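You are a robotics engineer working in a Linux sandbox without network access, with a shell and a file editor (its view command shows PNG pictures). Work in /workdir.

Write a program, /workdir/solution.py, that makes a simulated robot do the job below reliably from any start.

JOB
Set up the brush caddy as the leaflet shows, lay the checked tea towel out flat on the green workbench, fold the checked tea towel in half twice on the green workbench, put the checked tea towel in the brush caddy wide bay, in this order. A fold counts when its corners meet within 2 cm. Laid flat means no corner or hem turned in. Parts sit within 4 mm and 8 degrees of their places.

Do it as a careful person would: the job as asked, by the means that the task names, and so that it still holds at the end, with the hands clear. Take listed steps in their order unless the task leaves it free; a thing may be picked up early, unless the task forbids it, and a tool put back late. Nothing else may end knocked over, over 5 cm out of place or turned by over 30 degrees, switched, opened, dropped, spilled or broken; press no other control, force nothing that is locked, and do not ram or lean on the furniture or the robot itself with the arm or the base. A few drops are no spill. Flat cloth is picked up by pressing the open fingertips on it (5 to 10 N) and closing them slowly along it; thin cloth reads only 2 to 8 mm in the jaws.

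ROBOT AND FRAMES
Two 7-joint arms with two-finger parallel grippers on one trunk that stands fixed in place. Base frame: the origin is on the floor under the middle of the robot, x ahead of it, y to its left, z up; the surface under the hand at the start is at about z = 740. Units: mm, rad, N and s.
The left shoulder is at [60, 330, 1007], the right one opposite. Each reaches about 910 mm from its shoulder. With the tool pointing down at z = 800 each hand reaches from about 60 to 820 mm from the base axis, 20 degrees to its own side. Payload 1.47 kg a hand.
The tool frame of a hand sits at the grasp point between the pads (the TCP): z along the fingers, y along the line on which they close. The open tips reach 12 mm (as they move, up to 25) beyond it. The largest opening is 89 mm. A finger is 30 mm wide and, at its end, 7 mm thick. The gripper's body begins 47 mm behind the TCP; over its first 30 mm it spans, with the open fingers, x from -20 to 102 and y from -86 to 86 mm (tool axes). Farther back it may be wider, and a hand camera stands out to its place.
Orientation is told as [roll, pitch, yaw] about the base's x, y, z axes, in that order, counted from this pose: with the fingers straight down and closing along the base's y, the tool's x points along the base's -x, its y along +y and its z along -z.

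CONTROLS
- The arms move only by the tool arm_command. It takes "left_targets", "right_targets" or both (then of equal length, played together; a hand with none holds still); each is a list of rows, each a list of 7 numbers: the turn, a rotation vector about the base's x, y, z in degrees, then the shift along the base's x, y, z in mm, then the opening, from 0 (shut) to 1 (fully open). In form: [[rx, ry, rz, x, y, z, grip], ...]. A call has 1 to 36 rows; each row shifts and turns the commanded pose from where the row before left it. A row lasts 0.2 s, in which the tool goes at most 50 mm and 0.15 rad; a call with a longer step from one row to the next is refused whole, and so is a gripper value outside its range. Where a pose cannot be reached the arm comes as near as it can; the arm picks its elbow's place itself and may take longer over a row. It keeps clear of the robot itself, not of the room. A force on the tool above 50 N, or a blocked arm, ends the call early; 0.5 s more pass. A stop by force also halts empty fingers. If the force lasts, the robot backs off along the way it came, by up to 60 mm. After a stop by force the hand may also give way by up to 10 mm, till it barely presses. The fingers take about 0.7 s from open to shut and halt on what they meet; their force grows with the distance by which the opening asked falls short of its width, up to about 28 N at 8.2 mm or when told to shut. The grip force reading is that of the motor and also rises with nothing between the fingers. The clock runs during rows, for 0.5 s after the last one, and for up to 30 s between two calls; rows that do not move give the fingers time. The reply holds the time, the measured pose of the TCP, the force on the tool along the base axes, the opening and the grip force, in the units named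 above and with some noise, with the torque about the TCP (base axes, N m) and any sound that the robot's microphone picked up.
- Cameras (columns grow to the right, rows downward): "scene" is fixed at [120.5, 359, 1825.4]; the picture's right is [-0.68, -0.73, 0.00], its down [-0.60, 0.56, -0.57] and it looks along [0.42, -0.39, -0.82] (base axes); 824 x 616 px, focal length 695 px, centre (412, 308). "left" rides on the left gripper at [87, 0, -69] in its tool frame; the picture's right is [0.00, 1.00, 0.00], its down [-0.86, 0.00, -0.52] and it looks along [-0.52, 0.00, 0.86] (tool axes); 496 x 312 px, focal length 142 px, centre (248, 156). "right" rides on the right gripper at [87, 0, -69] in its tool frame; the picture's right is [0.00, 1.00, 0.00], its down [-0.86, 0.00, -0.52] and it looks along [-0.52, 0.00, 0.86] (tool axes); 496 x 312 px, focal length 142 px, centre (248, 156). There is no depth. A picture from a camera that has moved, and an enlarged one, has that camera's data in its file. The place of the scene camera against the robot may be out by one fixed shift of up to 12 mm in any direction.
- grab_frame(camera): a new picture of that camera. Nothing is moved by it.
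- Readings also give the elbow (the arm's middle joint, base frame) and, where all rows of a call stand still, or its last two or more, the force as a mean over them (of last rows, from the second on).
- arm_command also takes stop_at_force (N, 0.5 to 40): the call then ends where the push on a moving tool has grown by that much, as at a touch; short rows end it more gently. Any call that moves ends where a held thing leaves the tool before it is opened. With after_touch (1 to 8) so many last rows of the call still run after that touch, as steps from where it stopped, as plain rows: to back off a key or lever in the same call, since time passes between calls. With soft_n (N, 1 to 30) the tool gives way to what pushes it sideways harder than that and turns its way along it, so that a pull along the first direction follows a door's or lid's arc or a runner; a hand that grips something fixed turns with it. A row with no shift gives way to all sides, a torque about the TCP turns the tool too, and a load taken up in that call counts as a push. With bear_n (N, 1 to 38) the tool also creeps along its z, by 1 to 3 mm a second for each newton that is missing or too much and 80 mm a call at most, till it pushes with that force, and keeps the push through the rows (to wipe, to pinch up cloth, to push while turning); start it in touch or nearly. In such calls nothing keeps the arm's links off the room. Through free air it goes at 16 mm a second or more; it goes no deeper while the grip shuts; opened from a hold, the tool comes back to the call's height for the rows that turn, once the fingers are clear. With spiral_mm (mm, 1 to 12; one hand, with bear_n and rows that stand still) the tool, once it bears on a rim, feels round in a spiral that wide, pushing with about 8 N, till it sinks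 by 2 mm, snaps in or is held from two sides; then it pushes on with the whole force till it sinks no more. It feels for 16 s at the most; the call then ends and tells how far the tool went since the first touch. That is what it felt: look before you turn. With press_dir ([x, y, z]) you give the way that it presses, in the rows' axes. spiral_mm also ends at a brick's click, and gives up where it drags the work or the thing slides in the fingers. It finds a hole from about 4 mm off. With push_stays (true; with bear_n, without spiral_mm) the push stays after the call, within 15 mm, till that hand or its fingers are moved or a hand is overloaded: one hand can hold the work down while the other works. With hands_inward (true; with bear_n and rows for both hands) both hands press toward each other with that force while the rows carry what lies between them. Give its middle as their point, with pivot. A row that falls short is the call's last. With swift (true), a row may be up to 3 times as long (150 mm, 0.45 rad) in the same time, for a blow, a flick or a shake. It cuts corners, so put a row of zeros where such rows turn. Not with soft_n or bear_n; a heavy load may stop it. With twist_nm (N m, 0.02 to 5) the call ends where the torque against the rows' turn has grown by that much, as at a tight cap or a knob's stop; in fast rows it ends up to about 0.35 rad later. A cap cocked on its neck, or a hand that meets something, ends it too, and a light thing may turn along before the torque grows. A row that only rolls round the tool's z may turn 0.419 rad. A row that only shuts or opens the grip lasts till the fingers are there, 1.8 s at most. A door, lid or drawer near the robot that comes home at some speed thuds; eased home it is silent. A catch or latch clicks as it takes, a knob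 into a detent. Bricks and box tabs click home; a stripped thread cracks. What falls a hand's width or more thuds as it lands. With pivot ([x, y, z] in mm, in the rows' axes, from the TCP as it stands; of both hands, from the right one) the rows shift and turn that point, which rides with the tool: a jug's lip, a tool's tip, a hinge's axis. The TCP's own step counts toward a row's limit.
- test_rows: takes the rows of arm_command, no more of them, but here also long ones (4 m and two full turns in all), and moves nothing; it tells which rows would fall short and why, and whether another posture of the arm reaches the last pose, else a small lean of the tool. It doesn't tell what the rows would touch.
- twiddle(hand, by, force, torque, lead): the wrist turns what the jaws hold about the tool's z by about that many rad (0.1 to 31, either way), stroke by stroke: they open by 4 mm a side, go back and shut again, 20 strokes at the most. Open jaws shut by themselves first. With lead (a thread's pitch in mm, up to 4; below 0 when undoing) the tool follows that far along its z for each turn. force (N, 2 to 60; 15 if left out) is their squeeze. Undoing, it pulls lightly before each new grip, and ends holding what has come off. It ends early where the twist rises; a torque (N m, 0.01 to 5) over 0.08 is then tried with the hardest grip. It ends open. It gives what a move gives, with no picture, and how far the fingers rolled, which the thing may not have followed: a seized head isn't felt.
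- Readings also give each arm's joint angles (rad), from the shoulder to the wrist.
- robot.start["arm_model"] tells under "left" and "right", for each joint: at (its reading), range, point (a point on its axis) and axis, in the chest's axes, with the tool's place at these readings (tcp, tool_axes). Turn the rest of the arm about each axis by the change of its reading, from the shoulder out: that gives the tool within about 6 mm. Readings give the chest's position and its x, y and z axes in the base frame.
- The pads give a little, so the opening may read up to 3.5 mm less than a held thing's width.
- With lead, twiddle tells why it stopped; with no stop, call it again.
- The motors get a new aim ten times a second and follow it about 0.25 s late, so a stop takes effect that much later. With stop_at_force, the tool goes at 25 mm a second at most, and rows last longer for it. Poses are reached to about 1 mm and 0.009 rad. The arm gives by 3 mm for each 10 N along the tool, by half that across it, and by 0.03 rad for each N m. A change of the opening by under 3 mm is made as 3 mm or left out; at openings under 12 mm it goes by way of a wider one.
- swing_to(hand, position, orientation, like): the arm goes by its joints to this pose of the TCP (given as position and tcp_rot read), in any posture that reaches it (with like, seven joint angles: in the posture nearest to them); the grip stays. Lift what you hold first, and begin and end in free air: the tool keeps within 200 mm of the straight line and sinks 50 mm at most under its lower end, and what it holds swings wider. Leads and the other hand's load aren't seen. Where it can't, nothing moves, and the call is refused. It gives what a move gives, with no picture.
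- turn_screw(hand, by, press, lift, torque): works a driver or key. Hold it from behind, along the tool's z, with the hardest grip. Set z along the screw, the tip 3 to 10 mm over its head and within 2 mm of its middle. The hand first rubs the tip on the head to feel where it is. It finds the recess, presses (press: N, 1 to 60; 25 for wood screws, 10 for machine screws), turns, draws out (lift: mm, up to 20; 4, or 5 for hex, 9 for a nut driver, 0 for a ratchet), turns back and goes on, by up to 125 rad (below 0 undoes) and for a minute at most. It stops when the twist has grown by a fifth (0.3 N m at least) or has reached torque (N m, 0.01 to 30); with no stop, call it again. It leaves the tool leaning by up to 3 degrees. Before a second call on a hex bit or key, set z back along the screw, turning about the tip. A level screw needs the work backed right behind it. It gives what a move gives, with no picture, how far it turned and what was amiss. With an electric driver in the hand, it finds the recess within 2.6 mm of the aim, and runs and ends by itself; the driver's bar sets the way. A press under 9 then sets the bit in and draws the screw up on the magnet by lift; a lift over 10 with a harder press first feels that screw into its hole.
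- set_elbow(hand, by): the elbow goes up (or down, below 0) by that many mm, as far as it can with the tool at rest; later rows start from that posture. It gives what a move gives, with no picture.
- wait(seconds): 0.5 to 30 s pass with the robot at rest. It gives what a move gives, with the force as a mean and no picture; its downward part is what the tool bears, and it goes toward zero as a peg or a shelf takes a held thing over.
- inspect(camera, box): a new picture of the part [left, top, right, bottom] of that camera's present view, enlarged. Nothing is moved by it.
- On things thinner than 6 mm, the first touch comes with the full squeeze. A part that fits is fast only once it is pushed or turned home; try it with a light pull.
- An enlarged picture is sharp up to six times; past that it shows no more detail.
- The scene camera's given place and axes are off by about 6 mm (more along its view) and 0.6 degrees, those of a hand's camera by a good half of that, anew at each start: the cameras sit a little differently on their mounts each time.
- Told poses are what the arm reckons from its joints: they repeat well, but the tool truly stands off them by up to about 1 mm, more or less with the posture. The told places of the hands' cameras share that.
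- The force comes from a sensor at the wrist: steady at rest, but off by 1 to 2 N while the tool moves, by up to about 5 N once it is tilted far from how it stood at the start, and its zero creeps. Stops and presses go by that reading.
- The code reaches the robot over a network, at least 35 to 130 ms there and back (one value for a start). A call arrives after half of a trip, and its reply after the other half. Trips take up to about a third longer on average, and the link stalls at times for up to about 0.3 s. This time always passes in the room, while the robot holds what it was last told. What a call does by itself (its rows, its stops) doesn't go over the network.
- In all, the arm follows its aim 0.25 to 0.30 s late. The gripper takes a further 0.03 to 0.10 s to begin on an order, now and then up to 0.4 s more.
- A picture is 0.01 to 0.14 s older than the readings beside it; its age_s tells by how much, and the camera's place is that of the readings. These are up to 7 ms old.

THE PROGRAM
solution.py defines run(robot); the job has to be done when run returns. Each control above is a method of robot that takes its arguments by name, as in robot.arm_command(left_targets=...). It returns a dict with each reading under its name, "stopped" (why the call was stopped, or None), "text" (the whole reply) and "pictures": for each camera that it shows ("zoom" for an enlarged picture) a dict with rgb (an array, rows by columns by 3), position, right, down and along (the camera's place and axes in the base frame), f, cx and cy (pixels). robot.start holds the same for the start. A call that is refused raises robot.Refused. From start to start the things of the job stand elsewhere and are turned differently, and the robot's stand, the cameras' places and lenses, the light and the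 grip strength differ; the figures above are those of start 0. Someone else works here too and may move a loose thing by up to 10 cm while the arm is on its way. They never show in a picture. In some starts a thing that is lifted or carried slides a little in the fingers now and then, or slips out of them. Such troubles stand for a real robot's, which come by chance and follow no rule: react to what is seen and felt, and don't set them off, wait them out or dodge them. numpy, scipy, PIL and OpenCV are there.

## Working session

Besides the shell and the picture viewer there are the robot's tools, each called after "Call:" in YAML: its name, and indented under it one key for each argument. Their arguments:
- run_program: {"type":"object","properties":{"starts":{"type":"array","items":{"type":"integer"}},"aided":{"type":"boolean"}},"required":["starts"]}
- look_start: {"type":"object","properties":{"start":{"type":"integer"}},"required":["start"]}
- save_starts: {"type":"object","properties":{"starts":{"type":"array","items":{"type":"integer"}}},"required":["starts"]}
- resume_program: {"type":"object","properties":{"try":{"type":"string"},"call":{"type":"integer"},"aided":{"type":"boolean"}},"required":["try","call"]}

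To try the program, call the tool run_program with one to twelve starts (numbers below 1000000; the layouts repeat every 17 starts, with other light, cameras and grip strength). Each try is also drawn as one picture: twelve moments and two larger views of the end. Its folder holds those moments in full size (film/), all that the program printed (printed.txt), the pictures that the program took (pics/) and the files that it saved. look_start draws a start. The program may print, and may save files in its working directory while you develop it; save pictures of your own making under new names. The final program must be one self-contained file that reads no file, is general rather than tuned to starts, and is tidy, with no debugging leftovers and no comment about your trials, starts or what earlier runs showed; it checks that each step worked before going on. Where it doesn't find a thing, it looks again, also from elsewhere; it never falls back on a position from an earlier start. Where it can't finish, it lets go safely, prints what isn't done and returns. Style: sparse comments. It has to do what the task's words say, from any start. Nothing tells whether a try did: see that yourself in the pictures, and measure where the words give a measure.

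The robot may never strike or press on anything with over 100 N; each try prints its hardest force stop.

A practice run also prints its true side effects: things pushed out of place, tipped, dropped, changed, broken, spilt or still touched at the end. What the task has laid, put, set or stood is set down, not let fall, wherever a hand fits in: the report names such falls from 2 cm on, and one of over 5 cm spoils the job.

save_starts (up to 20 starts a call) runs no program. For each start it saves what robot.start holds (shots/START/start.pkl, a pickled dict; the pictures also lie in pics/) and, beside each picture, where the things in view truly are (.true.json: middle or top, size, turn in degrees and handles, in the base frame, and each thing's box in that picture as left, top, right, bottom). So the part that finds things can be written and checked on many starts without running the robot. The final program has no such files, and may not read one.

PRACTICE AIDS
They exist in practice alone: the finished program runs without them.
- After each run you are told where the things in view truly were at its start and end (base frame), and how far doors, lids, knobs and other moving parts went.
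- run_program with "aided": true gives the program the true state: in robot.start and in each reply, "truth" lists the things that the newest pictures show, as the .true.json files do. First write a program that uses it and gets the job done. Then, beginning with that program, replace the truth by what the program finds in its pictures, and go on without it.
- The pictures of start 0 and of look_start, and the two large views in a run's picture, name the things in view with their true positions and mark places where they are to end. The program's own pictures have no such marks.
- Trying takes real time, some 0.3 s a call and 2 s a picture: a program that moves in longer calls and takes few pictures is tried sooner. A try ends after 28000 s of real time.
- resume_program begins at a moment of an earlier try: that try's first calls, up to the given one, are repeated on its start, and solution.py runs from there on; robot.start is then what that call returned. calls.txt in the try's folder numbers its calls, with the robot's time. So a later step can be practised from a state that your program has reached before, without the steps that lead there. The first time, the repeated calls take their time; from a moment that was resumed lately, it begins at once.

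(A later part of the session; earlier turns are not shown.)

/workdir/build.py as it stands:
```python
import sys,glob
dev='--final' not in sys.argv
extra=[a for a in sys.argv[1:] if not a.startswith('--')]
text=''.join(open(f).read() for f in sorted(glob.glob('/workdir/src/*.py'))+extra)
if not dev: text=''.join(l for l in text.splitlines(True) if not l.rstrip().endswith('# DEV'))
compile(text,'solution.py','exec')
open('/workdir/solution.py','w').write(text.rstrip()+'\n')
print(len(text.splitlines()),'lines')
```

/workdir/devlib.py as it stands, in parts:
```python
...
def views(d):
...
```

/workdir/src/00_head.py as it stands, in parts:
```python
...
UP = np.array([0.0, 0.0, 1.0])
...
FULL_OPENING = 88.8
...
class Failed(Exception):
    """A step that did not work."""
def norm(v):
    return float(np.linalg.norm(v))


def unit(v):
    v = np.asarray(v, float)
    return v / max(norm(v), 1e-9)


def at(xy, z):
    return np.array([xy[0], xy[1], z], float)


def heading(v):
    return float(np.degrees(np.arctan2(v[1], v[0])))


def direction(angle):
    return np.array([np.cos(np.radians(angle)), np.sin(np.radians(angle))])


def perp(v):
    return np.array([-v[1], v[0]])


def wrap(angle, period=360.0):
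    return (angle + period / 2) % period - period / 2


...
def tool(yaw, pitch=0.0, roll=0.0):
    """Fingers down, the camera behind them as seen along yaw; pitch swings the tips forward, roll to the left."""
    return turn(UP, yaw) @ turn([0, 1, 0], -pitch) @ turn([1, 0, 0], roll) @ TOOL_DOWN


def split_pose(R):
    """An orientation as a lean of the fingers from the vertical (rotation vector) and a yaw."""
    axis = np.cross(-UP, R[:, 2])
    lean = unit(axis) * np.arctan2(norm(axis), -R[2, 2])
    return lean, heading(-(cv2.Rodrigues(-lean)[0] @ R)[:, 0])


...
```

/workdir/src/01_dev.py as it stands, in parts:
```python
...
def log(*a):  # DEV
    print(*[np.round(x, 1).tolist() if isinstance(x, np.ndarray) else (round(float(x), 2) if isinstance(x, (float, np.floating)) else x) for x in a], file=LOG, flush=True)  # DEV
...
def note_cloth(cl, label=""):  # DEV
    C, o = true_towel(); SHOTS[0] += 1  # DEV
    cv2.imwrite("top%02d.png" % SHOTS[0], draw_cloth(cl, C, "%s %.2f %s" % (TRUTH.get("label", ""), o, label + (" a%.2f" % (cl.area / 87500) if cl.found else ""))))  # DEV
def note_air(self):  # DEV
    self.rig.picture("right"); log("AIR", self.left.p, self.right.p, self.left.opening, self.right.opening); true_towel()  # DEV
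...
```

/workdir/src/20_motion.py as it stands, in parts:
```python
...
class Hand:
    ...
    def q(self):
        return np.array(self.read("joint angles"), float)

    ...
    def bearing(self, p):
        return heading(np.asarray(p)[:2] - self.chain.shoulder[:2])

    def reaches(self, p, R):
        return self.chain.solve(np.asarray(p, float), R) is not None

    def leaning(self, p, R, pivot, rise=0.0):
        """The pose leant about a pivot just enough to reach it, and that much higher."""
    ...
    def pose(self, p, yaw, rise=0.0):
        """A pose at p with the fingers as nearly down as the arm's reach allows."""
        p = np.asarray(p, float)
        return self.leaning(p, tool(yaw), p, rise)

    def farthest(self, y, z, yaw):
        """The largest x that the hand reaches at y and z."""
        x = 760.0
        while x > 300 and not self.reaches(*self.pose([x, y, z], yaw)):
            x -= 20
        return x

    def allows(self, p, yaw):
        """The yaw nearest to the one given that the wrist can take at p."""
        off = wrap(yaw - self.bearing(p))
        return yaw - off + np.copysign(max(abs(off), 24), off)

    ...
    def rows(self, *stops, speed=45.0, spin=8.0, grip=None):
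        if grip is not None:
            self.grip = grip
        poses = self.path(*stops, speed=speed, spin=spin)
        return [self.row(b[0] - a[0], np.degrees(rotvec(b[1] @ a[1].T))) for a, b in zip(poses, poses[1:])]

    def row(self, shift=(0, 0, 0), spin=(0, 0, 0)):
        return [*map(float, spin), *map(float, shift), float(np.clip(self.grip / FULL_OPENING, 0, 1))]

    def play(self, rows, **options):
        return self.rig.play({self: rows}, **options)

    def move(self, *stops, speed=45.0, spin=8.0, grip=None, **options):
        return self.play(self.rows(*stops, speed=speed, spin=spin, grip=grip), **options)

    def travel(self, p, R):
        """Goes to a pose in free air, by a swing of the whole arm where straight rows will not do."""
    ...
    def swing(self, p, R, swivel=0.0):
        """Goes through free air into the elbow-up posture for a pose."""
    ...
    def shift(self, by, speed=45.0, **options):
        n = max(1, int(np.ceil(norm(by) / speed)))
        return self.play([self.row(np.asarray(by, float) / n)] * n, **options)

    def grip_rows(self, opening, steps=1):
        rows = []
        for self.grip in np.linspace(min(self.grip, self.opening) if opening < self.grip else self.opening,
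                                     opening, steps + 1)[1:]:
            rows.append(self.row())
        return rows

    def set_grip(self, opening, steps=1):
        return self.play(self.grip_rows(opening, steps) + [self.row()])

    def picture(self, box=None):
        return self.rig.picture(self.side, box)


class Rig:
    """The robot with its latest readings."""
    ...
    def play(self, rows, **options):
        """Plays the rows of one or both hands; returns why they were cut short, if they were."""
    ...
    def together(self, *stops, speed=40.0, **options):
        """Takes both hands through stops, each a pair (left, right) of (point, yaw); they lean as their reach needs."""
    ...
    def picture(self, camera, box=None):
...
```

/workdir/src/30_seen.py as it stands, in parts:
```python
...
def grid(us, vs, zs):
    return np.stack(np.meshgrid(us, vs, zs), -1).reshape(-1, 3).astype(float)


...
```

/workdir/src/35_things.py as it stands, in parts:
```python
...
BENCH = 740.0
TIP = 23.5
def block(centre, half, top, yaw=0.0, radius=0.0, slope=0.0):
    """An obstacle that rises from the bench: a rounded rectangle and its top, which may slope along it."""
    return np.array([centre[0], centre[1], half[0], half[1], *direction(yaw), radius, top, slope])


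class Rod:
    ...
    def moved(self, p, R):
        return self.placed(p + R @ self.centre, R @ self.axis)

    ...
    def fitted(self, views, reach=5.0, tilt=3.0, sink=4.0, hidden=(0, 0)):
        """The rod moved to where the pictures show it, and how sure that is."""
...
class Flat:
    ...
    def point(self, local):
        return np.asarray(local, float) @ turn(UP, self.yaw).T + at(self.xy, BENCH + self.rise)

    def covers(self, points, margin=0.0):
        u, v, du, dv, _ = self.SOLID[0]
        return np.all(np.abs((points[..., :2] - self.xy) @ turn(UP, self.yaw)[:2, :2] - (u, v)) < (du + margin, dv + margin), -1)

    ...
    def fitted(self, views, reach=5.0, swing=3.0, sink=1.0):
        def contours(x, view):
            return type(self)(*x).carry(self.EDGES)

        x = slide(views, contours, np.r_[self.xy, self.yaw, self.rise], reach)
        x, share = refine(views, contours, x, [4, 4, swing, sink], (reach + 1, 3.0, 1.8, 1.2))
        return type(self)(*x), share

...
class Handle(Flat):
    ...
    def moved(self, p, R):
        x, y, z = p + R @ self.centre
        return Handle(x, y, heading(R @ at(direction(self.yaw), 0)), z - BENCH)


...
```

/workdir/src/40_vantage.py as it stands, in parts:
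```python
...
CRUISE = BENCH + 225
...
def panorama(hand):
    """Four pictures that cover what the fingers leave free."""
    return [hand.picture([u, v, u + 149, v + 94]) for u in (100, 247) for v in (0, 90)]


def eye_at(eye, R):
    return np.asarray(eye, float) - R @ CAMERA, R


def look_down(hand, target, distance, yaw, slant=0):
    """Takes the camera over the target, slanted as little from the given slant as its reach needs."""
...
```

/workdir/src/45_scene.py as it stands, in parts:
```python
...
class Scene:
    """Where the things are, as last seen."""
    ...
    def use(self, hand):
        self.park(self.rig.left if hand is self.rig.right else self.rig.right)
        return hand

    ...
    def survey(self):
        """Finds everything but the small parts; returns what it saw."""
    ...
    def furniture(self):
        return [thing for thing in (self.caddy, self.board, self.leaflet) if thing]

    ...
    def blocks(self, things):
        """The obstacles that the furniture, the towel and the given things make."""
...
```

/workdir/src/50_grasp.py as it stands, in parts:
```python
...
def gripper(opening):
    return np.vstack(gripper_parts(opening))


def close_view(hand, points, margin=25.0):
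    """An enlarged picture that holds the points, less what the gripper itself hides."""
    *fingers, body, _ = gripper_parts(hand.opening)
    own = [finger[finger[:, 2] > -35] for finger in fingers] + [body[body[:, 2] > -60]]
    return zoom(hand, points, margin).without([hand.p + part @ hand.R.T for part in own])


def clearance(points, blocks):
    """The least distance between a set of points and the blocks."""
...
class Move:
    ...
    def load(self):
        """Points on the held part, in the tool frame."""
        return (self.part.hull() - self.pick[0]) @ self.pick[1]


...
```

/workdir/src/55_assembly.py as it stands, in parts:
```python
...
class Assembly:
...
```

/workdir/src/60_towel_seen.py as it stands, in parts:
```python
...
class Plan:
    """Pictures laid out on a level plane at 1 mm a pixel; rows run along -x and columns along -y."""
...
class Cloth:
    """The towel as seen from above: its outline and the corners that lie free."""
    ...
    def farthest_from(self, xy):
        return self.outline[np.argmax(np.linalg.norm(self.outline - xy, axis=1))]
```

View /workdir/tmp/m.png

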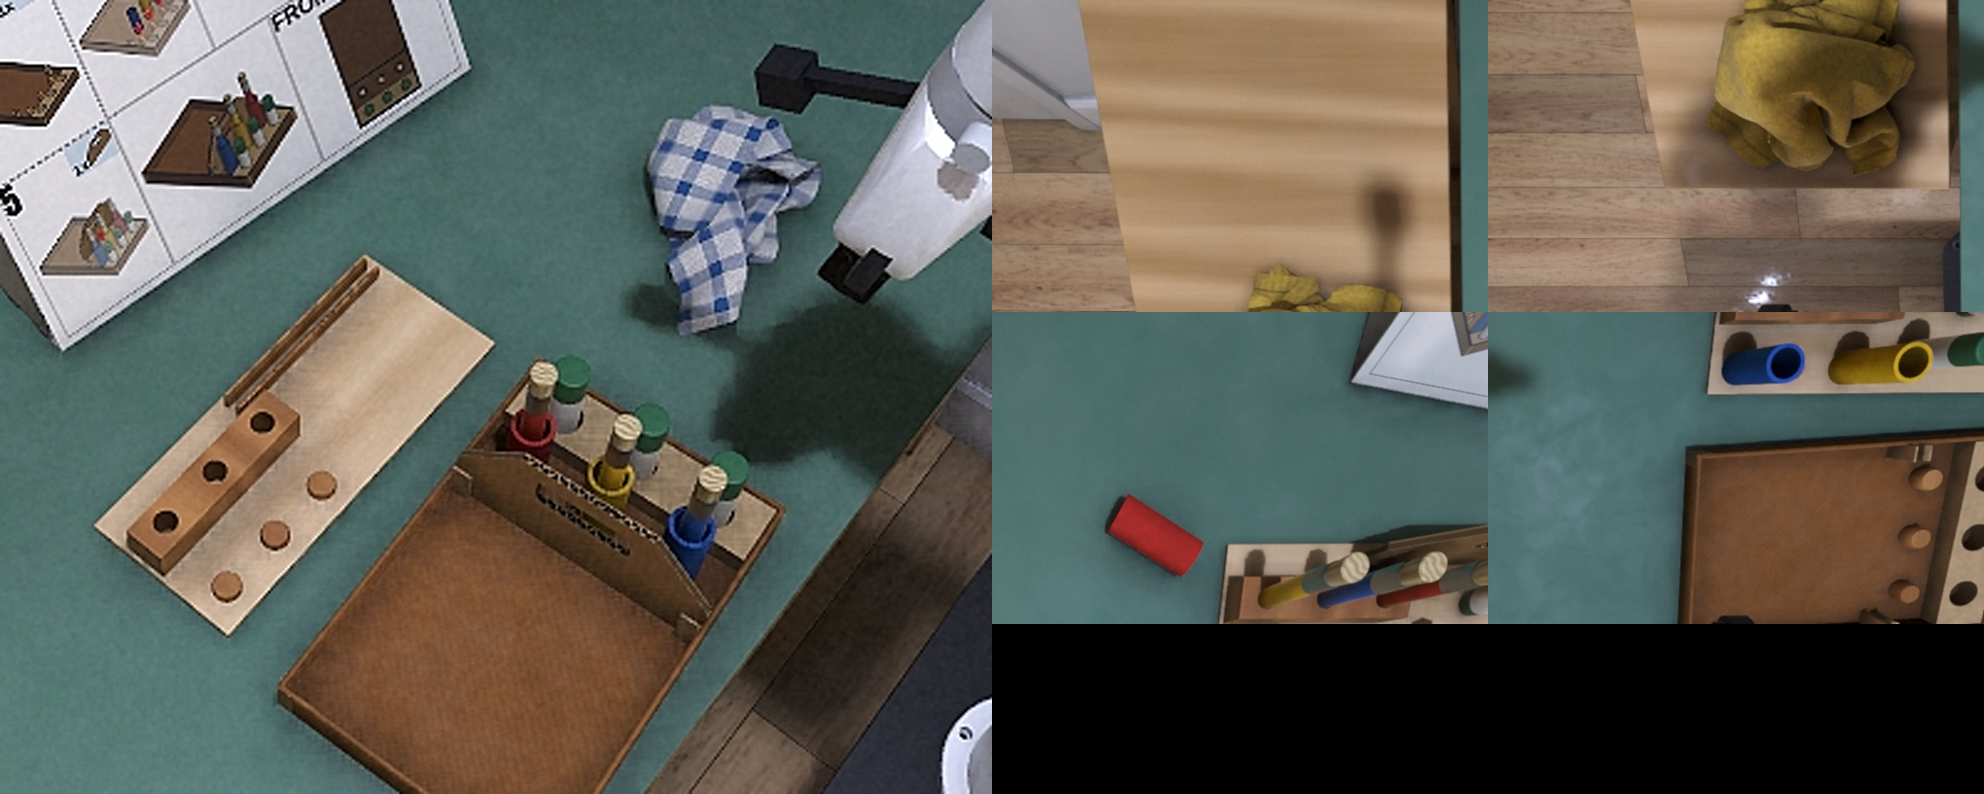

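```bash
cd /workdir; cp -r src tmp/src_v1; cat > src/57_room.py <<'E'
# ---------------------------------------------------------------- making room

class Room:
    """Slides the caddy and the board to the left, to make room for the towel, and back again."""
    SIDE = -190.0
    # Where each is gripped, the tool's yaw against its own and the width between the fingers.
    HOLDS = {"caddy": ((-153, 0, 14 + TIP), 90, 4), "board": ((-50, 14, 16 + TIP), 180, 34)}

    def __init__(self, scene):
        self.scene = scene
        self.moved = dict.fromkeys(self.HOLDS, 0.0)

    def find(self, name):
        scene = self.scene
        for _ in range(3):
            thing, hand = getattr(scene, name), scene.use(scene.rig.right)
            if thing:
                look_down(hand, thing.point([0, 0, 0]), 330, hand.bearing(thing.xy) + 180)
                view = close_view(hand, thing.point(grid([-155, 155], [-80, 80], 20)), 20)
                seen, share = thing.fitted([view], 8.0, 2.0, 0.5)
                log("ROOM", name, share, seen.xy, seen.yaw, seen.xy - thing.xy)  # DEV
                if share > 0.4:
                    setattr(scene, name, seen)
                    return seen
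            scene.survey()
        raise Failed(f"the {name} is not to be seen")

    def slide(self, name, thing, by):
        local, yaw, width = self.HOLDS[name]
        p = thing.point(local)
        poses = [(hand, tool(thing.yaw + yaw + flip)) for hand in self.scene.rig.hands.values() for flip in (0, 180)]
        others = np.array([b for other in self.scene.furniture() if other is not thing for b in other.blocks()]
                          + [block(self.scene.caddy.point([95, 0, 0]), (55, 95), BENCH + 155, self.scene.caddy.yaw)])
        poses = [(hand, R) for hand, R in poses if abs(wrap(split_pose(R)[1] - hand.bearing(p))) > 35
                 and all(hand.reaches(p + shift, R) for shift in ([0, by, 0], [0, by, 150], [0, 0, 150], [0, 0, 0]))]
        if not poses:
            raise Failed(f"the {name} is out of reach")
        hand, R = max(poses, key=lambda pose: min(clearance(p + gripper(width + 20) @ pose[1].T, others), 30)
                      - abs(norm(p[:2] - pose[0].chain.shoulder[:2]) - 450) / 20)
        self.scene.use(hand).move(hand.leaning(at(hand.p, max(hand.p[2], CRUISE)), hand.R, hand.p), grip=width + 20)
        hand.travel(*hand.leaning(at(p, CRUISE), R, p))
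        hand.move((p + 40 * UP, R))
        if not hand.move(p, stop_at_force=4):
            hand.set_grip(max(width - 9, 0))
            if width - 4 < hand.opening < width + 4:
                hand.shift([0, by, 0], speed=12)
                self.moved[name] += hand.p[1] - p[1]
                thing.xy = thing.xy + (hand.p - p)[:2]
            hand.set_grip(width + 20, 2)
        hand.move(hand.p + 50 * UP, hand.leaning(at(hand.p, CRUISE), R, hand.p))

    def arrange(self, wanted):
        for name in self.HOLDS:
            for _ in range(4):
                thing = self.find(name)
                by = wanted(name, thing)
                if abs(by) < 12:
                    break
                self.slide(name, thing, by)
            else:
                raise Failed(f"the {name} does not move")

    def make(self):
        def wanted(name, thing):
            u, v, du, dv, _ = thing.SOLID[0]
            ys = thing.point(grid([-du, du], [-dv, dv], 0))[:, 1]
            return max(min(self.SIDE - ys.min(), self.scene.left_edge - 8 - ys.max()), 0)

        self.arrange(wanted)

    def restore(self):
        self.arrange(lambda name, thing: -self.moved[name])


E
cat >> src/01_dev.py <<'E'
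def which():  # DEV
    import os  # DEV
    return int(os.getcwd().split("start")[-1])  # DEV
def save_state(scene, room):  # DEV
    d = dict(lens={s: h.lens.__dict__ for s, h in scene.rig.hands.items()}, front=scene.front, left_edge=scene.left_edge, moved=room.moved, things={n: getattr(scene, n) and getattr(scene, n).__dict__ for n in ("caddy", "board", "leaflet")}, calls=None)  # DEV
    pickle.dump(d, open("/workdir/tmp/state_%d.pkl" % which(), "wb")); log("SAVED at clock", scene.rig.reply["clock"])  # DEV
def load_state(robot):  # DEV
    d = pickle.load(open("/workdir/tmp/state_%d.pkl" % which(), "rb")); rig = Rig(robot); scene = Scene(rig); room = Room(scene)  # DEV
    for s, h in rig.hands.items(): h.lens.__dict__.update(d["lens"][s])  # DEV
    scene.front, scene.left_edge, room.moved, scene.calibrated, scene.surveys = d["front"], d["left_edge"], d["moved"], set(rig.hands.values()), 1  # DEV
    for n, kind in (("caddy", Caddy), ("board", Board), ("leaflet", Leaflet)):  # DEV
        t = d["things"][n]; setattr(scene, n, t and kind(*t["xy"], t["yaw"], t["rise"]))  # DEV
    return rig, scene, room  # DEV
E
cat > exp/a2.py <<'E'
def run(robot):
    rig=Rig(robot); S=Scene(rig); A=Assembly(S); R=Room(S)
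    try:
        print("LEFT", A.run())
        R.make()
        log("MOVED", R.moved, S.leaflet and S.leaflet.__dict__)
        save_state(S,R)
    except Exception as e:
        import traceback
        print("FAILED",repr(e)); log("FAILED",repr(e)); log(traceback.format_exc())
    rig.picture('scene')
E
python3 build.py exp/a2.py
```

```text
1968 lines
```

Call:
run_program:
  starts: [5,13,14,9]
  aided: true

```text
start 5: the program ran to its end; ended at 428 s after 283 calls; force stops 0; side effects: none; picture: runs/045_start5/film.png
truly, at the start (base frame, mm): brush caddy middle [374.0, -221.0, 760.0], turned -86.0 degrees; caddy handle middle [631.0, -273.0, 791.0], turned -89.0 degrees; red tube middle [646.0, -4.0, 754.0], turned 152.0 degrees; red stencil brush middle [596.0, -197.0, 811.0], turned -89.0 degrees; paste stick middle [552.0, -250.0, 787.0], turned -89.0 degrees; yellow tube middle [542.0, -197.0, 783.0], turned -89.0 degrees; yellow stencil brush middle [595.0, -97.0, 811.0], turned -89.0 degrees; paste stick middle [598.0, -298.0, 787.0], turned 150.0 degrees; blue tube middle [541.0, -97.0, 783.0], turned -89.0 degrees; blue stencil brush middle [595.0, -147.0, 811.0], turned -89.0 degrees; paste stick middle [576.0, -416.0, 781.0], turned 14.0 degrees; checked tea towel middle [465.0, -587.0, 763.0], its own corners [[423.0, -468.0, 741.0], [415.0, -575.0, 741.0], [473.0, -690.0, 741.0], [453.0, -535.0, 774.0]], 19% lying open; green workbench top [648.0, -448.0, 740.0], turned -90.0 degrees; brush caddy wide bay top [371.0, -167.0, 748.0], turned -86.0 degrees; brush board middle [582.0, -222.0, 758.0], turned -89.0 degrees; caddy leaflet middle [825.0, -377.0, 873.0], turned -98.0 degrees
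truly, at the end (base frame, mm): brush caddy middle [371.0, -29.0, 760.0], turned -87.0 degrees; caddy handle middle [374.0, -75.0, 793.0], turned -177.0 degrees; red tube middle [435.0, -102.0, 785.0], turned -10.0 degrees; red stencil brush middle [432.0, -102.0, 827.0], turned -104.0 degrees; paste stick middle [317.0, -156.0, 789.0], turned -164.0 degrees; yellow tube middle [374.0, -105.0, 785.0], turned 119.0 degrees; yellow stencil brush middle [373.0, -105.0, 827.0], turned -119.0 degrees; paste stick middle [436.0, -151.0, 789.0], turned 91.0 degrees; blue tube middle [315.0, -108.0, 785.0], turned 136.0 degrees; blue stencil brush middle [312.0, -108.0, 827.0], turned -105.0 degrees; paste stick middle [377.0, -154.0, 789.0], turned -47.0 degrees; checked tea towel middle [465.0, -587.0, 763.0], its own corners [[423.0, -468.0, 741.0], [415.0, -575.0, 741.0], [473.0, -690.0, 741.0], [453.0, -535.0, 774.0]], 19% lying open; green workbench top [648.0, -448.0, 740.0], turned -90.0 degrees; brush caddy wide bay top [368.0, 26.0, 748.0], turned -87.0 degrees; brush board middle [579.0, -39.0, 758.0], turned -90.0 degrees; small yellow t-shirt middle [519.0, 287.0, 772.0], its own corners (two of the hem, then the upper outer ends) [[428.0, 257.0, 746.0], [515.0, 248.0, 742.0], [594.0, 216.0, 743.0], [487.0, 382.0, 741.0]], the middle of its top edge [608.0, 333.0, 747.0], 23% lying open
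LEFT []

start 13: the program ran to its end; ended at 400 s after 257 calls; force stops 0; side effects: none; picture: runs/045_start13/film.png
truly, at the start (base frame, mm): brush caddy middle [430.0, -126.0, 760.0], turned 87.0 degrees; caddy handle middle [681.0, -160.0, 791.0], turned -90.0 degrees; red tube middle [593.0, -33.0, 783.0], turned -90.0 degrees; red stencil brush middle [647.0, -83.0, 811.0], turned -90.0 degrees; paste stick middle [576.0, -111.0, 787.0], turned -172.0 degrees; yellow tube middle [647.0, -231.0, 783.0], turned -91.0 degrees; yellow stencil brush middle [647.0, 17.0, 811.0], turned -90.0 degrees; paste stick middle [581.0, -224.0, 787.0], turned 119.0 degrees; blue tube middle [593.0, 17.0, 783.0], turned -90.0 degrees; blue stencil brush middle [647.0, -33.0, 811.0], turned -90.0 degrees; paste stick middle [603.0, -383.0, 781.0], turned 27.0 degrees; checked tea towel middle [566.0, -444.0, 762.0], its own corners [[559.0, -327.0, 741.0], [524.0, -436.0, 741.0], [550.0, -545.0, 741.0], [552.0, -392.0, 774.0]], 18% lying open; green workbench top [698.0, -348.0, 740.0], turned -90.0 degrees; brush caddy wide bay top [427.0, -181.0, 748.0], turned 87.0 degrees; brush board middle [633.0, -108.0, 758.0], turned -90.0 degrees; small yellow t-shirt middle [569.0, 387.0, 772.0], its own corners (two of the hem, then the upper outer ends) [[478.0, 357.0, 746.0], [565.0, 349.0, 742.0], [643.0, 316.0, 743.0], [537.0, 482.0, 741.0]], the middle of its top edge [658.0, 433.0, 747.0], 23% lying open
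truly, at the end (base frame, mm): brush caddy middle [430.0, -30.0, 760.0], turned 87.0 degrees; caddy handle middle [431.0, 16.0, 793.0], turned 177.0 degrees; red tube middle [374.0, 49.0, 785.0], turned 45.0 degrees; red stencil brush middle [373.0, 49.0, 827.0], turned -60.0 degrees; paste stick middle [378.0, 98.0, 789.0], turned -127.0 degrees; yellow tube middle [434.0, 46.0, 785.0], turned -62.0 degrees; yellow stencil brush middle [435.0, 45.0, 827.0], turned -105.0 degrees; paste stick middle [497.0, 92.0, 789.0], turned 164.0 degrees; blue tube middle [494.0, 43.0, 785.0], turned 178.0 degrees; blue stencil brush middle [495.0, 43.0, 827.0], turned -76.0 degrees; paste stick middle [437.0, 96.0, 789.0], turned 101.0 degrees; checked tea towel middle [566.0, -444.0, 762.0], its own corners [[559.0, -327.0, 741.0], [524.0, -436.0, 741.0], [550.0, -545.0, 741.0], [552.0, -392.0, 774.0]], 18% lying open; green workbench top [698.0, -348.0, 740.0], turned -90.0 degrees; brush caddy wide bay top [427.0, -85.0, 748.0], turned 87.0 degrees; brush board middle [632.0, -39.0, 758.0], turned -90.0 degrees; small yellow t-shirt middle [569.0, 387.0, 772.0], its own corners (two of the hem, then the upper outer ends) [[478.0, 357.0, 746.0], [565.0, 349.0, 742.0], [643.0, 316.0, 743.0], [537.0, 482.0, 741.0]], the middle of its top edge [658.0, 433.0, 747.0], 23% lying open
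LEFT []

start 14: the program ran to its end; ended at 390 s after 251 calls; force stops 0; side effects: none; picture: runs/045_start14/film.png
truly, at the start (base frame, mm): brush caddy middle [431.0, -206.0, 760.0], turned -87.0 degrees; caddy handle middle [689.0, -199.0, 791.0], turned -91.0 degrees; red tube middle [603.0, -70.0, 783.0], turned -91.0 degrees; red stencil brush middle [656.0, -121.0, 811.0], turned -91.0 degrees; paste stick middle [651.0, -292.0, 787.0], turned -180.0 degrees; yellow tube middle [602.0, -120.0, 783.0], turned -91.0 degrees; yellow stencil brush middle [658.0, -21.0, 811.0], turned -91.0 degrees; paste stick middle [610.0, -225.0, 787.0], turned -91.0 degrees; blue tube middle [604.0, -20.0, 783.0], turned -91.0 degrees; blue stencil brush middle [657.0, -71.0, 811.0], turned -91.0 degrees; paste stick middle [610.0, -337.0, 752.0], turned -175.0 degrees; checked tea towel middle [594.0, -505.0, 760.0], its own corners [[564.0, -395.0, 741.0], [547.0, -505.0, 741.0], [591.0, -603.0, 741.0], [581.0, -440.0, 764.0]], 19% lying open; green workbench top [698.0, -398.0, 740.0], turned -90.0 degrees; brush caddy wide bay top [428.0, -151.0, 748.0], turned -87.0 degrees; small yellow t-shirt middle [569.0, 337.0, 772.0], its own corners (two of the hem, then the upper outer ends) [[478.0, 307.0, 746.0], [565.0, 299.0, 742.0], [643.0, 266.0, 743.0], [537.0, 432.0, 741.0]], the middle of its top edge [658.0, 383.0, 747.0], 23% lying open; brush board middle [642.0, -146.0, 758.0], turned -91.0 degrees
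truly, at the end (base frame, mm): brush caddy middle [430.0, -30.0, 760.0], turned -87.0 degrees; caddy handle middle [433.0, -76.0, 793.0], turned -177.0 degrees; red tube middle [493.0, -102.0, 785.0], turned 88.0 degrees; red stencil brush middle [492.0, -102.0, 827.0], turned -106.0 degrees; paste stick middle [496.0, -151.0, 789.0], turned 121.0 degrees; yellow tube middle [433.0, -106.0, 785.0], turned 30.0 degrees; yellow stencil brush middle [434.0, -107.0, 827.0], turned -106.0 degrees; paste stick middle [436.0, -154.0, 789.0], turned 179.0 degrees; blue tube middle [373.0, -109.0, 785.0], turned 162.0 degrees; blue stencil brush middle [371.0, -111.0, 827.0], turned -91.0 degrees; paste stick middle [376.0, -157.0, 789.0], turned 72.0 degrees; checked tea towel middle [594.0, -505.0, 760.0], its own corners [[564.0, -395.0, 741.0], [547.0, -505.0, 741.0], [591.0, -603.0, 741.0], [582.0, -440.0, 764.0]], 19% lying open; green workbench top [698.0, -398.0, 740.0], turned -90.0 degrees; brush caddy wide bay top [426.0, 25.0, 748.0], turned -87.0 degrees; brush board middle [640.0, -38.0, 758.0], turned -91.0 degrees; small yellow t-shirt middle [569.0, 337.0, 772.0], its own corners (two of the hem, then the upper outer ends) [[478.0, 307.0, 746.0], [565.0, 299.0, 742.0], [643.0, 266.0, 743.0], [537.0, 432.0, 741.0]], the middle of its top edge [658.0, 383.0, 747.0], 23% lying open
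LEFT []

start 9: the program ran to its end; ended at 427 s after 286 calls; force stops 0; side effects: none; picture: runs/045_start9/film.png
truly, at the start (base frame, mm): brush caddy middle [355.0, -79.0, 760.0], turned -90.0 degrees; caddy handle middle [583.0, -126.0, 791.0], turned -91.0 degrees; red tube middle [497.0, 2.0, 783.0], turned -91.0 degrees; red stencil brush middle [550.0, -49.0, 811.0], turned -91.0 degrees; paste stick middle [544.0, -93.0, 787.0], turned -36.0 degrees; yellow tube middle [659.0, 51.0, 754.0], turned 97.0 degrees; yellow stencil brush middle [552.0, 51.0, 811.0], turned -91.0 degrees; paste stick middle [516.0, -152.0, 787.0], turned -177.0 degrees; blue tube middle [498.0, 52.0, 783.0], turned -91.0 degrees; blue stencil brush middle [551.0, 1.0, 811.0], turned -91.0 degrees; paste stick middle [513.0, -305.0, 781.0], turned 42.0 degrees; checked tea towel middle [446.0, -494.0, 761.0], its own corners [[427.0, -380.0, 741.0], [399.0, -489.0, 741.0], [426.0, -610.0, 741.0], [469.0, -442.0, 744.0]], 21% lying open; green workbench top [598.0, -348.0, 740.0], turned -90.0 degrees; brush caddy wide bay top [354.0, -24.0, 748.0], turned -90.0 degrees; brush board middle [536.0, -74.0, 758.0], turned -91.0 degrees; small yellow t-shirt middle [469.0, 387.0, 772.0], its own corners (two of the hem, then the upper outer ends) [[378.0, 357.0, 746.0], [465.0, 349.0, 742.0], [543.0, 316.0, 743.0], [437.0, 482.0, 741.0]], the middle of its top edge [558.0, 433.0, 747.0], 23% lying open
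truly, at the end (base frame, mm): brush caddy middle [355.0, -35.0, 760.0], turned -89.0 degrees; caddy handle middle [355.0, -80.0, 793.0], turned -179.0 degrees; red tube middle [417.0, -109.0, 785.0], turned 44.0 degrees; red stencil brush middle [415.0, -109.0, 827.0], turned -75.0 degrees; paste stick middle [297.0, -159.0, 789.0], turned -110.0 degrees; yellow tube middle [356.0, -110.0, 785.0], turned 36.0 degrees; yellow stencil brush middle [354.0, -108.0, 827.0], turned -121.0 degrees; paste stick middle [416.0, -158.0, 789.0], turned 109.0 degrees; blue tube middle [296.0, -111.0, 785.0], turned 179.0 degrees; blue stencil brush middle [295.0, -111.0, 827.0], turned -105.0 degrees; paste stick middle [358.0, -158.0, 789.0], turned -32.0 degrees; checked tea towel middle [446.0, -494.0, 761.0], its own corners [[427.0, -380.0, 741.0], [399.0, -489.0, 741.0], [426.0, -610.0, 741.0], [469.0, -442.0, 744.0]], 21% lying open; green workbench top [598.0, -348.0, 740.0], turned -90.0 degrees; brush caddy wide bay top [354.0, 20.0, 748.0], turned -89.0 degrees; brush board middle [538.0, -43.0, 758.0], turned -90.0 degrees; small yellow t-shirt middle [469.0, 387.0, 772.0], its own corners (two of the hem, then the upper outer ends) [[378.0, 357.0, 746.0], [465.0, 349.0, 742.0], [543.0, 316.0, 743.0], [437.0, 482.0, 741.0]], the middle of its top edge [558.0, 433.0, 747.0], 23% lying open
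LEFT []
```

```bash
cd /workdir; cat > seats.py <<'E'
import devlib,sys,glob,numpy as np
def offs(T):
    T={**{t['name']+str(i if 'paste' in t['name'] else ''):t for i,t in enumerate(T)}}
    if 'brush caddy' not in T: return None
    c=T['brush caddy']; a=np.radians(c['yaw']); R=np.array([[np.cos(a),np.sin(a)],[-np.sin(a),np.cos(a)]]); out=[]
    for k,t in T.items():
        if any(w in k for w in('tube','stencil','paste','handle')):
            u,v=R@(np.array(t['centre'][:2])-c['centre'][:2]); U=125 if 'paste' in k else 46 if 'handle' in k else 76
            V=0 if 'handle' in k else np.clip(round(v/60),-1,1)*60
            out.append('%s %.1f/%s'%(k[0]+k.split()[1][0],np.hypot(u-U,v-V),t.get('tilt')))
    return ' '.join(sorted(out,key=lambda s:s[1]+s[0]))
for d in sorted(glob.glob('runs/'+sys.argv[1]+'*')):
    V=devlib.views(d); print(d)
    o=[i for i,v in enumerate(V) if v['tag']=='over' and v['truth']]
    for v in ([V[o[0]]] if o else [])+[V[-1]]: print('   ',v['tag'],offs(v['truth']))
E
python3 seats.py 045; python3 seats.py 029 | grep -v runs | awk 'NR%2==0'; grep -h -E "ROOM|MOVED|TROUBLE|SAVED" runs/045*/log.txt
```

```text
runs/045_start13
    over ch 1.4/0 bs 1.2/0 ps 0.4/0 ps 1.4/0 ps 2.2/0 rs 1.4/0 ys 0.1/0 bt 1.2/0 rt 0.1/0 yt 0.1/0
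    over ch 1.4/0 bs 1.1/0 ps 1.4/0 ps 0.6/0 ps 1.3/0 rs 1.1/0 ys 1.4/0 bt 0.3/0 rt 0.1/0 yt 0.1/0
runs/045_start14
    over ch 0.6/0 bs 3.6/0 ps 0.9/0 ps 1.0/0 ps 1.0/0 rs 2.0/0 ys 1.5/0 bt 0.1/0 rt 0.8/0 yt 0.1/0
    over ch 0.6/0 bs 3.6/0 ps 0.8/0 ps 1.0/0 ps 1.2/0 rs 2.0/0 ys 1.1/0 bt 1.1/0 rt 1.2/0 yt 1.0/0
runs/045_start5
    over ch 1.6/0 bs 2.1/0 ps 1.0/0 ps 0.8/0 ps 0.9/0 rs 1.9/0 ys 1.0/0 bt 0.9/0 rt 1.1/0 yt 0.1/0
    over ch 0.6/0 bs 3.1/0 ps 1.2/0 ps 1.5/0 ps 0.6/0 rs 2.9/0 ys 2.0/0 bt 0.1/0 rt 0.3/0 yt 1.0/0
runs/045_start9
    over ch 1.0/0 bs 1.4/0 ps 1.4/0 ps 2.2/0 ps 2.2/0 rs 2.2/0 ys 3.6/0 bt 0.0/0 rt 1.0/0 yt 0.0/180
    over ch 1.3/0 bs 1.7/0 ps 2.0/0 ps 1.5/0 ps 2.1/0 rs 1.6/0 ys 3.8/0 bt 1.1/0 rt 1.2/0 yt 1.0/180
    over ch 1.2/0 bs 1.3/0 ps 1.6/0 ps 1.0/0 ps 0.2/0 rs 1.8/0 ys 2.8/0 bt 0.4/180 rt 0.4/0 yt 0.4/0
    over ch 1.4/0 bs 1.2/0 ps 1.8/0 ps 1.6/0 ps 0.6/0 rs 1.4/0 ys 2.1/0 bt 1.2/0 rt 0.1/0 yt 0.1/0
    over ch 0.3/0 bs 3.6/0 ps 1.6/0 ps 1.3/0 ps 1.5/0 rs 3.0/0 ys 2.8/0 bt 0.8/180 rt 0.3/0 yt 0.6/0
    over ch 0.4/0 bs 3.2/0 ps 0.6/0 ps 2.0/0 ps 0.4/0 rs 1.5/0 ys 0.9/0 bt 1.5/0 rt 1.2/0 yt 1.0/0
    over ch 0.2/0 bs 1.8/0 ps 0.9/0 ps 0.7/0 ps 1.0/0 rs 0.9/0 ys 1.5/0 bt 0.4/0 rt 0.4/0 yt 0.7/0
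    over ch 1.0/0 bs 1.3/0 ps 1.3/0 ps 1.8/0 ps 2.1/0 rs 1.5/0 ys 1.8/0 bt 1.0/180 rt 0.8/0 yt 0.9/0
    over ch 2.0/0 bs 1.0/0 ps 3.0/0 ps 2.2/0 ps 2.0/0 rs 1.0/0 ys 1.4/0 bt 1.0/0 rt 1.0/0 yt 0.0/180
    over ch 0.4/0 bs 2.3/0 ps 1.6/0 ps 1.1/0 ps 0.6/0 rs 1.8/0 ys 3.0/0 bt 1.3/0 rt 0.9/0 yt 0.4/0
    over ch 0.4/0 bs 2.1/0 ps 0.4/0 ps 2.0/0 ps 1.2/0 rs 1.2/0 ys 1.0/0 bt 0.3/0 rt 0.4/0 yt 1.1/0
    over ch 1.0/0 bs 1.0/0 ps 0.0/0 ps 1.0/0 ps 1.4/0 rs 1.4/0 ys 1.0/0 bt 0.0/0 rt 0.0/0 yt 1.0/0
    over ch 0.2/0 bs 2.6/0 ps 0.8/0 ps 1.7/0 ps 1.1/0 rs 3.4/0 ys 0.4/0 bt 0.4/0 rt 1.2/0 yt 0.4/0
    over ch 0.2/0 bs 0.3/0 ps 2.4/0 ps 2.2/0 ps 2.0/0 rs 0.3/0 ys 1.0/0 bt 1.7/0 rt 1.3/180 yt 0.3/0
ROOM caddy 0.55 [428.4, -125.2] 87.34 [-0.0, 0.3]
ROOM caddy 0.54 [429.3, -30.9] 87.06 [1.3, -0.3]
ROOM board 0.96 [631.7, -108.8] -90.04 [-0.6, -0.6]
ROOM board 0.96 [631.3, -39.6] -90.06 [-0.8, -0.5]
MOVED {'caddy': np.float64(94.63820505247108), 'board': np.float64(69.62160063832107)} {'xy': array([ 746.98199532, -428.77407243]), 'yaw': -4.6522468104145815, 'rise': -0.5952575402336049}
SAVED at clock 399.9
ROOM caddy 0.5 [429.8, -204.1] 273.3 [0.0, -0.1]
ROOM caddy 0.47 [429.0, -30.8] 273.25 [-0.4, -0.2]
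ROOM board 0.97 [640.4, -146.8] -91.22 [1.4, 0.6]
ROOM board 0.96 [639.3, -39.6] -91.37 [-0.4, -1.6]
MOVED {'caddy': np.float64(173.47082785577797), 'board': np.float64(108.83299999989288)} {'xy': array([ 780.94176646, -279.39647744]), 'yaw': -11.83155906213278, 'rise': 0.5050885097525643}
SAVED at clock 389.9
ROOM caddy 0.51 [371.5, -221.4] 273.09 [-0.2, -0.4]
ROOM caddy 0.47 [370.1, -29.7] 272.92 [-0.6, 0.0]
ROOM board 0.96 [579.6, -222.2] -89.45 [-1.5, 0.1]
ROOM board 0.95 [578.3, -39.7] -89.68 [-1.8, 0.9]
MOVED {'caddy': np.float64(191.7482233407566), 'board': np.float64(181.71284983411863)} {'xy': array([ 729.89147404, -363.8276794 ]), 'yaw': -8.520840915790899, 'rise': -0.015731333821991735}
SAVED at clock 427.4
ROOM caddy 0.46 [354.7, -75.1] 270.72 [0.4, 2.4]
ROOM caddy 0.46 [355.3, -33.0] 271.12 [1.1, 1.3]
ROOM board 0.94 [536.6, -71.4] -90.6 [1.3, 2.0]
ROOM board 0.94 [537.9, -40.3] -90.18 [0.8, -0.5]
MOVED {'caddy': np.float64(40.78334628523808), 'board': np.float64(31.560698438275537)} {'xy': array([ 659.64557216, -258.31955743]), 'yaw': 1.0857049695557588, 'rise': -1.3000926875934964}
SAVED at clock 426.7
```

```bash
cd /workdir; sed -i 's/if share > 0.4:\r\?$/if share > 0.28:/' src/57_room.py; cat > src/70_towel.py <<'E'
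# ---------------------------------------------------------------- handling the towel

SIZE = 300.0
LOW = BENCH + 26
DOWN = [0, 0, -1]


class Towel:
    """Works in the free part of the bench, between the caddy and the right wall."""

    def __init__(self, scene):
        self.scene, self.rig, self.left, self.right = scene, scene.rig, scene.rig.left, scene.rig.right
        self.wall, self.back = scene.left_edge - 1190, scene.front + 400
        if scene.leaflet:
            edge = scene.leaflet.point(grid(0, np.linspace(-210, 210, 22), 0))
            self.back = np.min(edge[(edge[:, 1] < Room.SIDE) & (edge[:, 1] > -620), 0], initial=scene.front + 600)
        self.home = np.array([max(scene.front + 25, np.clip(self.back - 340, 275, 295)), Room.SIDE - 55])
        log("SITE", self.home, self.back)  # DEV

    def look(self, xy=None, height=450, yaw=180):
        hand, scene = self.right, self.scene
        centre = self.home + [150, -220] if xy is None else xy
        self.rise(hand, 150)
        hand.grip = FULL_OPENING
        hand.travel(*eye_at(at(centre, BENCH + height), tool(yaw, -13)))
        plan = Plan(panorama(hand), (scene.front - 10, self.wall + 15), (self.home[0] + 440, Room.SIDE + 10), BENCH + 2)
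        cloth = Cloth(plan, (plan.xy[..., 0] > scene.front + 2) & ~np.any([t.covers(plan.xy, 3) for t in scene.furniture()], 0))
        note_cloth(cloth)  # DEV
        if not cloth.found:
            raise Failed("the towel is not to be seen")
        return cloth

    def rise(self, hand, height):
        if hand.p[2] < BENCH + height - 5:
            hand.move(hand.leaning(at(hand.p, BENCH + height), hand.R, hand.p))

    def hover(self, hand, xy, yaw, opening):
        """Brings the fingertips, level with each other, over a point."""
        yaw = hand.allows(xy, yaw)
        R = next((tool(yaw, pitch) for pitch in sorted(range(-45, 46, 3), key=abs)
                  if hand.reaches(at(xy, LOW - 8), tool(yaw, pitch)) and hand.reaches(at(xy, LOW + 40), tool(yaw, pitch))), None)
        if R is None:
            raise Failed("the towel is out of reach")
        self.rise(hand, 125)
        hand.grip = opening
        above = hand.leaning(at(xy, LOW + 100), R, at(xy, LOW + 100))
        hand.travel(*above)
        if hand is self.right and not -0.1 < hand.q[2] < 0.8:
            hand.swing(*above, 0.4)
        return R

    def touch(self, hand, xy, R, height=12):
        hand.move((at(xy, LOW + height), R))
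        if norm(hand.p[:2] - xy) > 8:
            raise Failed("the towel is out of reach")
        hand.shift([0, 0, -height - 22], stop_at_force=2.5)

    def pinch(self, hand, xy, yaw, inward, opening=30, force=4, height=12):
        """Gathers a ridge between the fingertips; a narrow, light pinch takes the top layer alone."""
        R = self.hover(hand, xy, yaw, opening)
        xy = xy + inward * min(np.degrees(norm(split_pose(R)[0])), 7)
        for deeper, wider in ((0, 0), (6, 10)):
            hand.grip = min(opening + wider, FULL_OPENING)
            self.touch(hand, xy + deeper * inward, R, height)
            hand.play([hand.row()] * 2 + hand.grip_rows(0, int(hand.grip / 7.3)) + [hand.row()], bear_n=force + wider / 4, press_dir=DOWN)
            log("PINCH", hand.side, xy, split_pose(R)[1], np.degrees(norm(split_pose(R)[0])), hand.opening, hand.p[2])  # DEV
            if hand.opening > 0.5:
                return
            hand.play([hand.row(20 * UP)] + hand.grip_rows(min(opening + 10, FULL_OPENING)))
        raise Failed("the fingers missed the towel")

    def pinch_corner(self, hand, tip, inward, height=12):
        self.pinch(hand, tip + 22 * inward, heading(-inward), inward, height=height)

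    def release(self, *hands, smooth=False, opening=36):
        """Sets the pinches down; the opening fingers may smooth them out."""
        for hand in hands if smooth else ():
            hand.shift([0, 0, LOW - 8 - hand.p[2]], speed=20, stop_at_force=2.5)
            hand.play([hand.row()] + hand.grip_rows(opening, 4) + [hand.row()], bear_n=3, press_dir=DOWN)
        self.rig.play({h: h.grip_rows(opening, 1 if smooth else 3) + h.rows(h.p + 20 * UP, h.pose(h.p + 100 * UP, h.yaw))
                       for h in hands})

    def park_left(self):
        hand = self.left
        if hand.p[1] < 0:
            hand.move(hand.pose(at(hand.p + [0, 30, 0], max(hand.p[2], BENCH + 250)), hand.yaw))
            hand.travel(*hand.pose([400, 40, BENCH + 320], 110))

    def shake(self, hands, times=3, by=110):
        self.rig.play({h: [h.row([0, 0, by]), h.row([0, 0, -by])] * times + [h.row()] * 3 for h in hands}, swift=True)

    def check_hold(self, *hands):
        if any(hand.opening < 0.5 for hand in hands):
            raise Failed("the towel slipped out")

    def pair(self, span, ahead, height, yaw):
        """Places for both hands, ahead of the towel's near hem."""
        x, y = self.home + [ahead, -18]
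        return (at((x, y), BENCH + height), 180 - yaw), (at((x, y - span), BENCH + height), 180 + yaw)

    def lift(self, stop):
        left, right = self.left, self.right
        apart = unit(at(right.p - left.p, 0))
        if not self.rig.together([(h.p + 110 * UP + s * 8 * apart, h.yaw) for h, s in ((left, 1), (right, -1))], stop):
            raise Failed("the hands did not get to their places")
        self.check_hold(left, right)

    def stretch(self):
        """Draws what both hands hold taut along y; returns the span."""
        left, right = self.left, self.right
        self.rig.play({left: left.rows(left.pose(left.p, left.yaw, 125)),
                       right: right.rows((right.p, right.pose(right.p - [0, 70, 0], right.yaw, 125)[1]))})
        if not right.shift([0, -100, 0], speed=20, stop_at_force=3):
            raise Failed("the towel slipped out")
        right.shift([0, 8, 0])
        log("SPAN", norm(left.p - right.p))  # DEV
        return norm(left.p - right.p)

    def lay_kite(self, corner):
        """Hangs the towel from one corner and lays it out with that corner where the left hand can take it."""
        hand = self.right
        self.pinch_corner(hand, corner.tip, corner.inward, 35)
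        way, end = direction(100), self.home + [75, -25]
        hand.move(at(hand.p, BENCH + 200), hand.pose(at(end - 330 * way, BENCH + 440), 105, 125))
        self.check_hold(hand)
        self.shake([hand])
        hand.move(hand.pose(at(end - 420 * way, BENCH + 430), 105), hand.pose(at(end - 370 * way, BENCH + 385), 105),
                  hand.pose(at(end - 30 * way, LOW + 25), 105), hand.pose(at(end, LOW + 4), 105), speed=40)
        self.release(hand, smooth=True)

    def lay_triangle(self, cloth):
        """Hangs the kite from its head and its tail, and lays it down with its side corners toward the robot."""
        head, inward = cloth.point(direction(100))
        tail, back = cloth.point(unit(cloth.farthest_from(head) - head))
        log("KITE", head, tail, norm(tail - head))  # DEV
        self.pinch_corner(self.right, tail, back)
        self.pinch(self.left, head + 22 * inward, float(np.clip(heading(-inward) % 360, 85, 120)), inward)
        self.lift(self.pair(340, 90, 300, 90))
        span = self.stretch() - 6
        self.shake([self.left, self.right])
        note_air(self)  # DEV
        self.rig.together(self.pair(span, 20, 270, 90), self.pair(span, 225, 65, 90), self.pair(span, 250, 36, 90))
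        self.release(self.right)

    def take_side_corner(self):
        a = self.left.p[:2]
        cloth = self.look(a + [-90, -250], 330, 215)
        tip, inward = cloth.point(unit(perp(cloth.farthest_from(a) - a)) * -1)
        if not 200 < norm(tip - a) < 320:
            raise Failed("no corner came free")
        self.pinch_corner(self.right, tip, inward)

    def take_near_corners(self, cloth):
        for hand, angle in ((self.right, 225), (self.left, 135)):
            self.pinch_corner(hand, *cloth.point(direction(angle)))

    def hang(self, yaw=65):
        self.lift(self.pair(225, 120, 345, yaw))
        span = self.stretch()
        self.shake([self.left, self.right])
        self.check_hold(self.left, self.right)
        note_air(self)  # DEV
        return span

    def lay_toward(self, span, yaws=(65, 55, 50)):
        """Lays the hanging towel out with the held hem near the robot."""
        room = min(self.left.farthest(self.home[1] - 18, BENCH + 320, 180 - yaws[0]), self.back - 15, self.home[0] + 340) - self.home[0]
        log("ROOM", room)  # DEV
        self.rig.together(self.pair(span, room, 325, yaws[0]), self.pair(span, 50, 50, yaws[1]), self.pair(span, 16, 32, yaws[2]))
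        self.release(self.right, self.left, smooth=True)
        self.park_left()

    def lay_away(self, span):
        """Lays it out with the free hem near the robot."""
        room = min(self.left.farthest(self.home[1] - 18, BENCH + 35, 95), self.back - 50, self.home[0] + 300) - self.home[0]
        log("ROOM", room)  # DEV
        self.rig.together(self.pair(span, 0, 325, 70), self.pair(span, room - 10, max(325 - room, 45), 85), self.pair(span, room, 35, 85))
        self.release(self.right, self.left)
        self.park_left()

    def let_go(self):
        for hand in (self.right, self.left):
            if hand.grip == 0 and hand.p[2] > LOW + 30:
                hand.move(hand.pose(at(hand.p, LOW + 15), hand.yaw))
        self.release(*[h for h in (self.right, self.left) if h.p[2] < LOW + 100 or h.grip == 0] or [self.right])
        self.park_left()


E
cat > exp/g0.py <<'E'
def guard(fn):
    def run(robot):
        try: fn(robot)
        except Exception as e:
            import traceback
            print("FAILED",repr(e)); log("FAILED",repr(e)); log(traceback.format_exc())
    return run
def begin(robot):
    import os
    if robot.start['clock']>1: rig,S,R=load_state(robot)
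    else:
        rig=Rig(robot); S=Scene(rig); A=Assembly(S); R=Room(S)
        print("LEFT", A.run()); R.make(); save_state(S,R)
    return rig,S,R,Towel(S)
def mark(rig,name):
    log("MARK",name,rig.reply['clock'])
E
cat > exp/g1.py <<'E'
@guard
def run(robot):
    rig,S,R,T=begin(robot)
    cl=T.look()
    good=[c for c in cl.corners if c.score>-0.4] or cl.corners[:1]
    T.lay_kite(min(good,key=lambda c:c.tip[1]))
    T.lay_triangle(T.look())
    T.take_side_corner()
    T.lay_toward(T.hang())
    T.look()
E
python3 build.py exp/g0.py exp/g1.py; for s in 5 9 13 14; do tail -2 runs/045_start$s/calls.txt | cut -c1-100; done
```

```text
1975 lines
282 427.4 s inspect
283 427.5 s grab_frame
285 426.7 s inspect
286 426.8 s grab_frame
256 400.0 s inspect
257 400.1 s grab_frame
250 390.0 s inspect
251 390.1 s grab_frame
```

Call:
resume_program:
  try: "045_start9"
  call: 285
  aided: true

```text
start 9: the program ran to its end; ended at 503 s after 35 calls; force stops 0; side effects: tea towel is still touched; picture: runs/046_start9/film.png
truly, at the start (base frame, mm): brush caddy middle [355.0, -79.0, 760.0], turned -90.0 degrees; caddy handle middle [583.0, -126.0, 791.0], turned -91.0 degrees; red tube middle [497.0, 2.0, 783.0], turned -91.0 degrees; red stencil brush middle [550.0, -49.0, 811.0], turned -91.0 degrees; paste stick middle [544.0, -93.0, 787.0], turned -36.0 degrees; yellow tube middle [659.0, 51.0, 754.0], turned 97.0 degrees; yellow stencil brush middle [552.0, 51.0, 811.0], turned -91.0 degrees; paste stick middle [516.0, -152.0, 787.0], turned -177.0 degrees; blue tube middle [498.0, 52.0, 783.0], turned -91.0 degrees; blue stencil brush middle [551.0, 1.0, 811.0], turned -91.0 degrees; paste stick middle [513.0, -305.0, 781.0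], turned 42.0 degrees; checked tea towel middle [446.0, -494.0, 761.0], its own corners [[427.0, -380.0, 741.0], [399.0, -489.0, 741.0], [426.0, -610.0, 741.0], [469.0, -442.0, 744.0]], 21% lying open; green workbench top [598.0, -348.0, 740.0], turned -90.0 degrees; brush caddy wide bay top [354.0, -24.0, 748.0], turned -90.0 degrees; brush board middle [536.0, -74.0, 758.0], turned -91.0 degrees; small yellow t-shirt middle [469.0, 387.0, 772.0], its own corners (two of the hem, then the upper outer ends) [[378.0, 357.0, 746.0], [465.0, 349.0, 742.0], [543.0, 316.0, 743.0], [437.0, 482.0, 741.0]], the middle of its top edge [558.0, 433.0, 747.0], 23% lying open
truly, at the end (base frame, mm): brush caddy middle [355.0, -35.0, 760.0], turned -89.0 degrees; caddy handle middle [355.0, -80.0, 793.0], turned -179.0 degrees; red tube middle [417.0, -109.0, 785.0], turned 44.0 degrees; red stencil brush middle [415.0, -109.0, 827.0], turned -75.0 degrees; paste stick middle [297.0, -159.0, 789.0], turned -110.0 degrees; yellow tube middle [356.0, -110.0, 785.0], turned 36.0 degrees; yellow stencil brush middle [354.0, -108.0, 827.0], turned -121.0 degrees; paste stick middle [416.0, -158.0, 789.0], turned 109.0 degrees; blue tube middle [296.0, -111.0, 785.0], turned 179.0 degrees; blue stencil brush middle [295.0, -111.0, 827.0], turned -105.0 degrees; paste stick middle [358.0, -158.0, 789.0], turned -32.0 degrees; checked tea towel middle [388.0, -489.0, 980.0], its own corners [[384.0, -729.0, 1022.0], [381.0, -499.0, 846.0], [389.0, -252.0, 1008.0], [385.0, -471.0, 864.0]], 13% lying open; green workbench top [598.0, -348.0, 740.0], turned -90.0 degrees; brush caddy wide bay top [354.0, 20.0, 748.0], turned -89.0 degrees; brush board middle [538.0, -43.0, 758.0], turned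 -90.0 degrees; caddy leaflet middle [752.0, -259.0, 873.0], turned -89.0 degrees
FAILED Failed('the towel slipped out')
```

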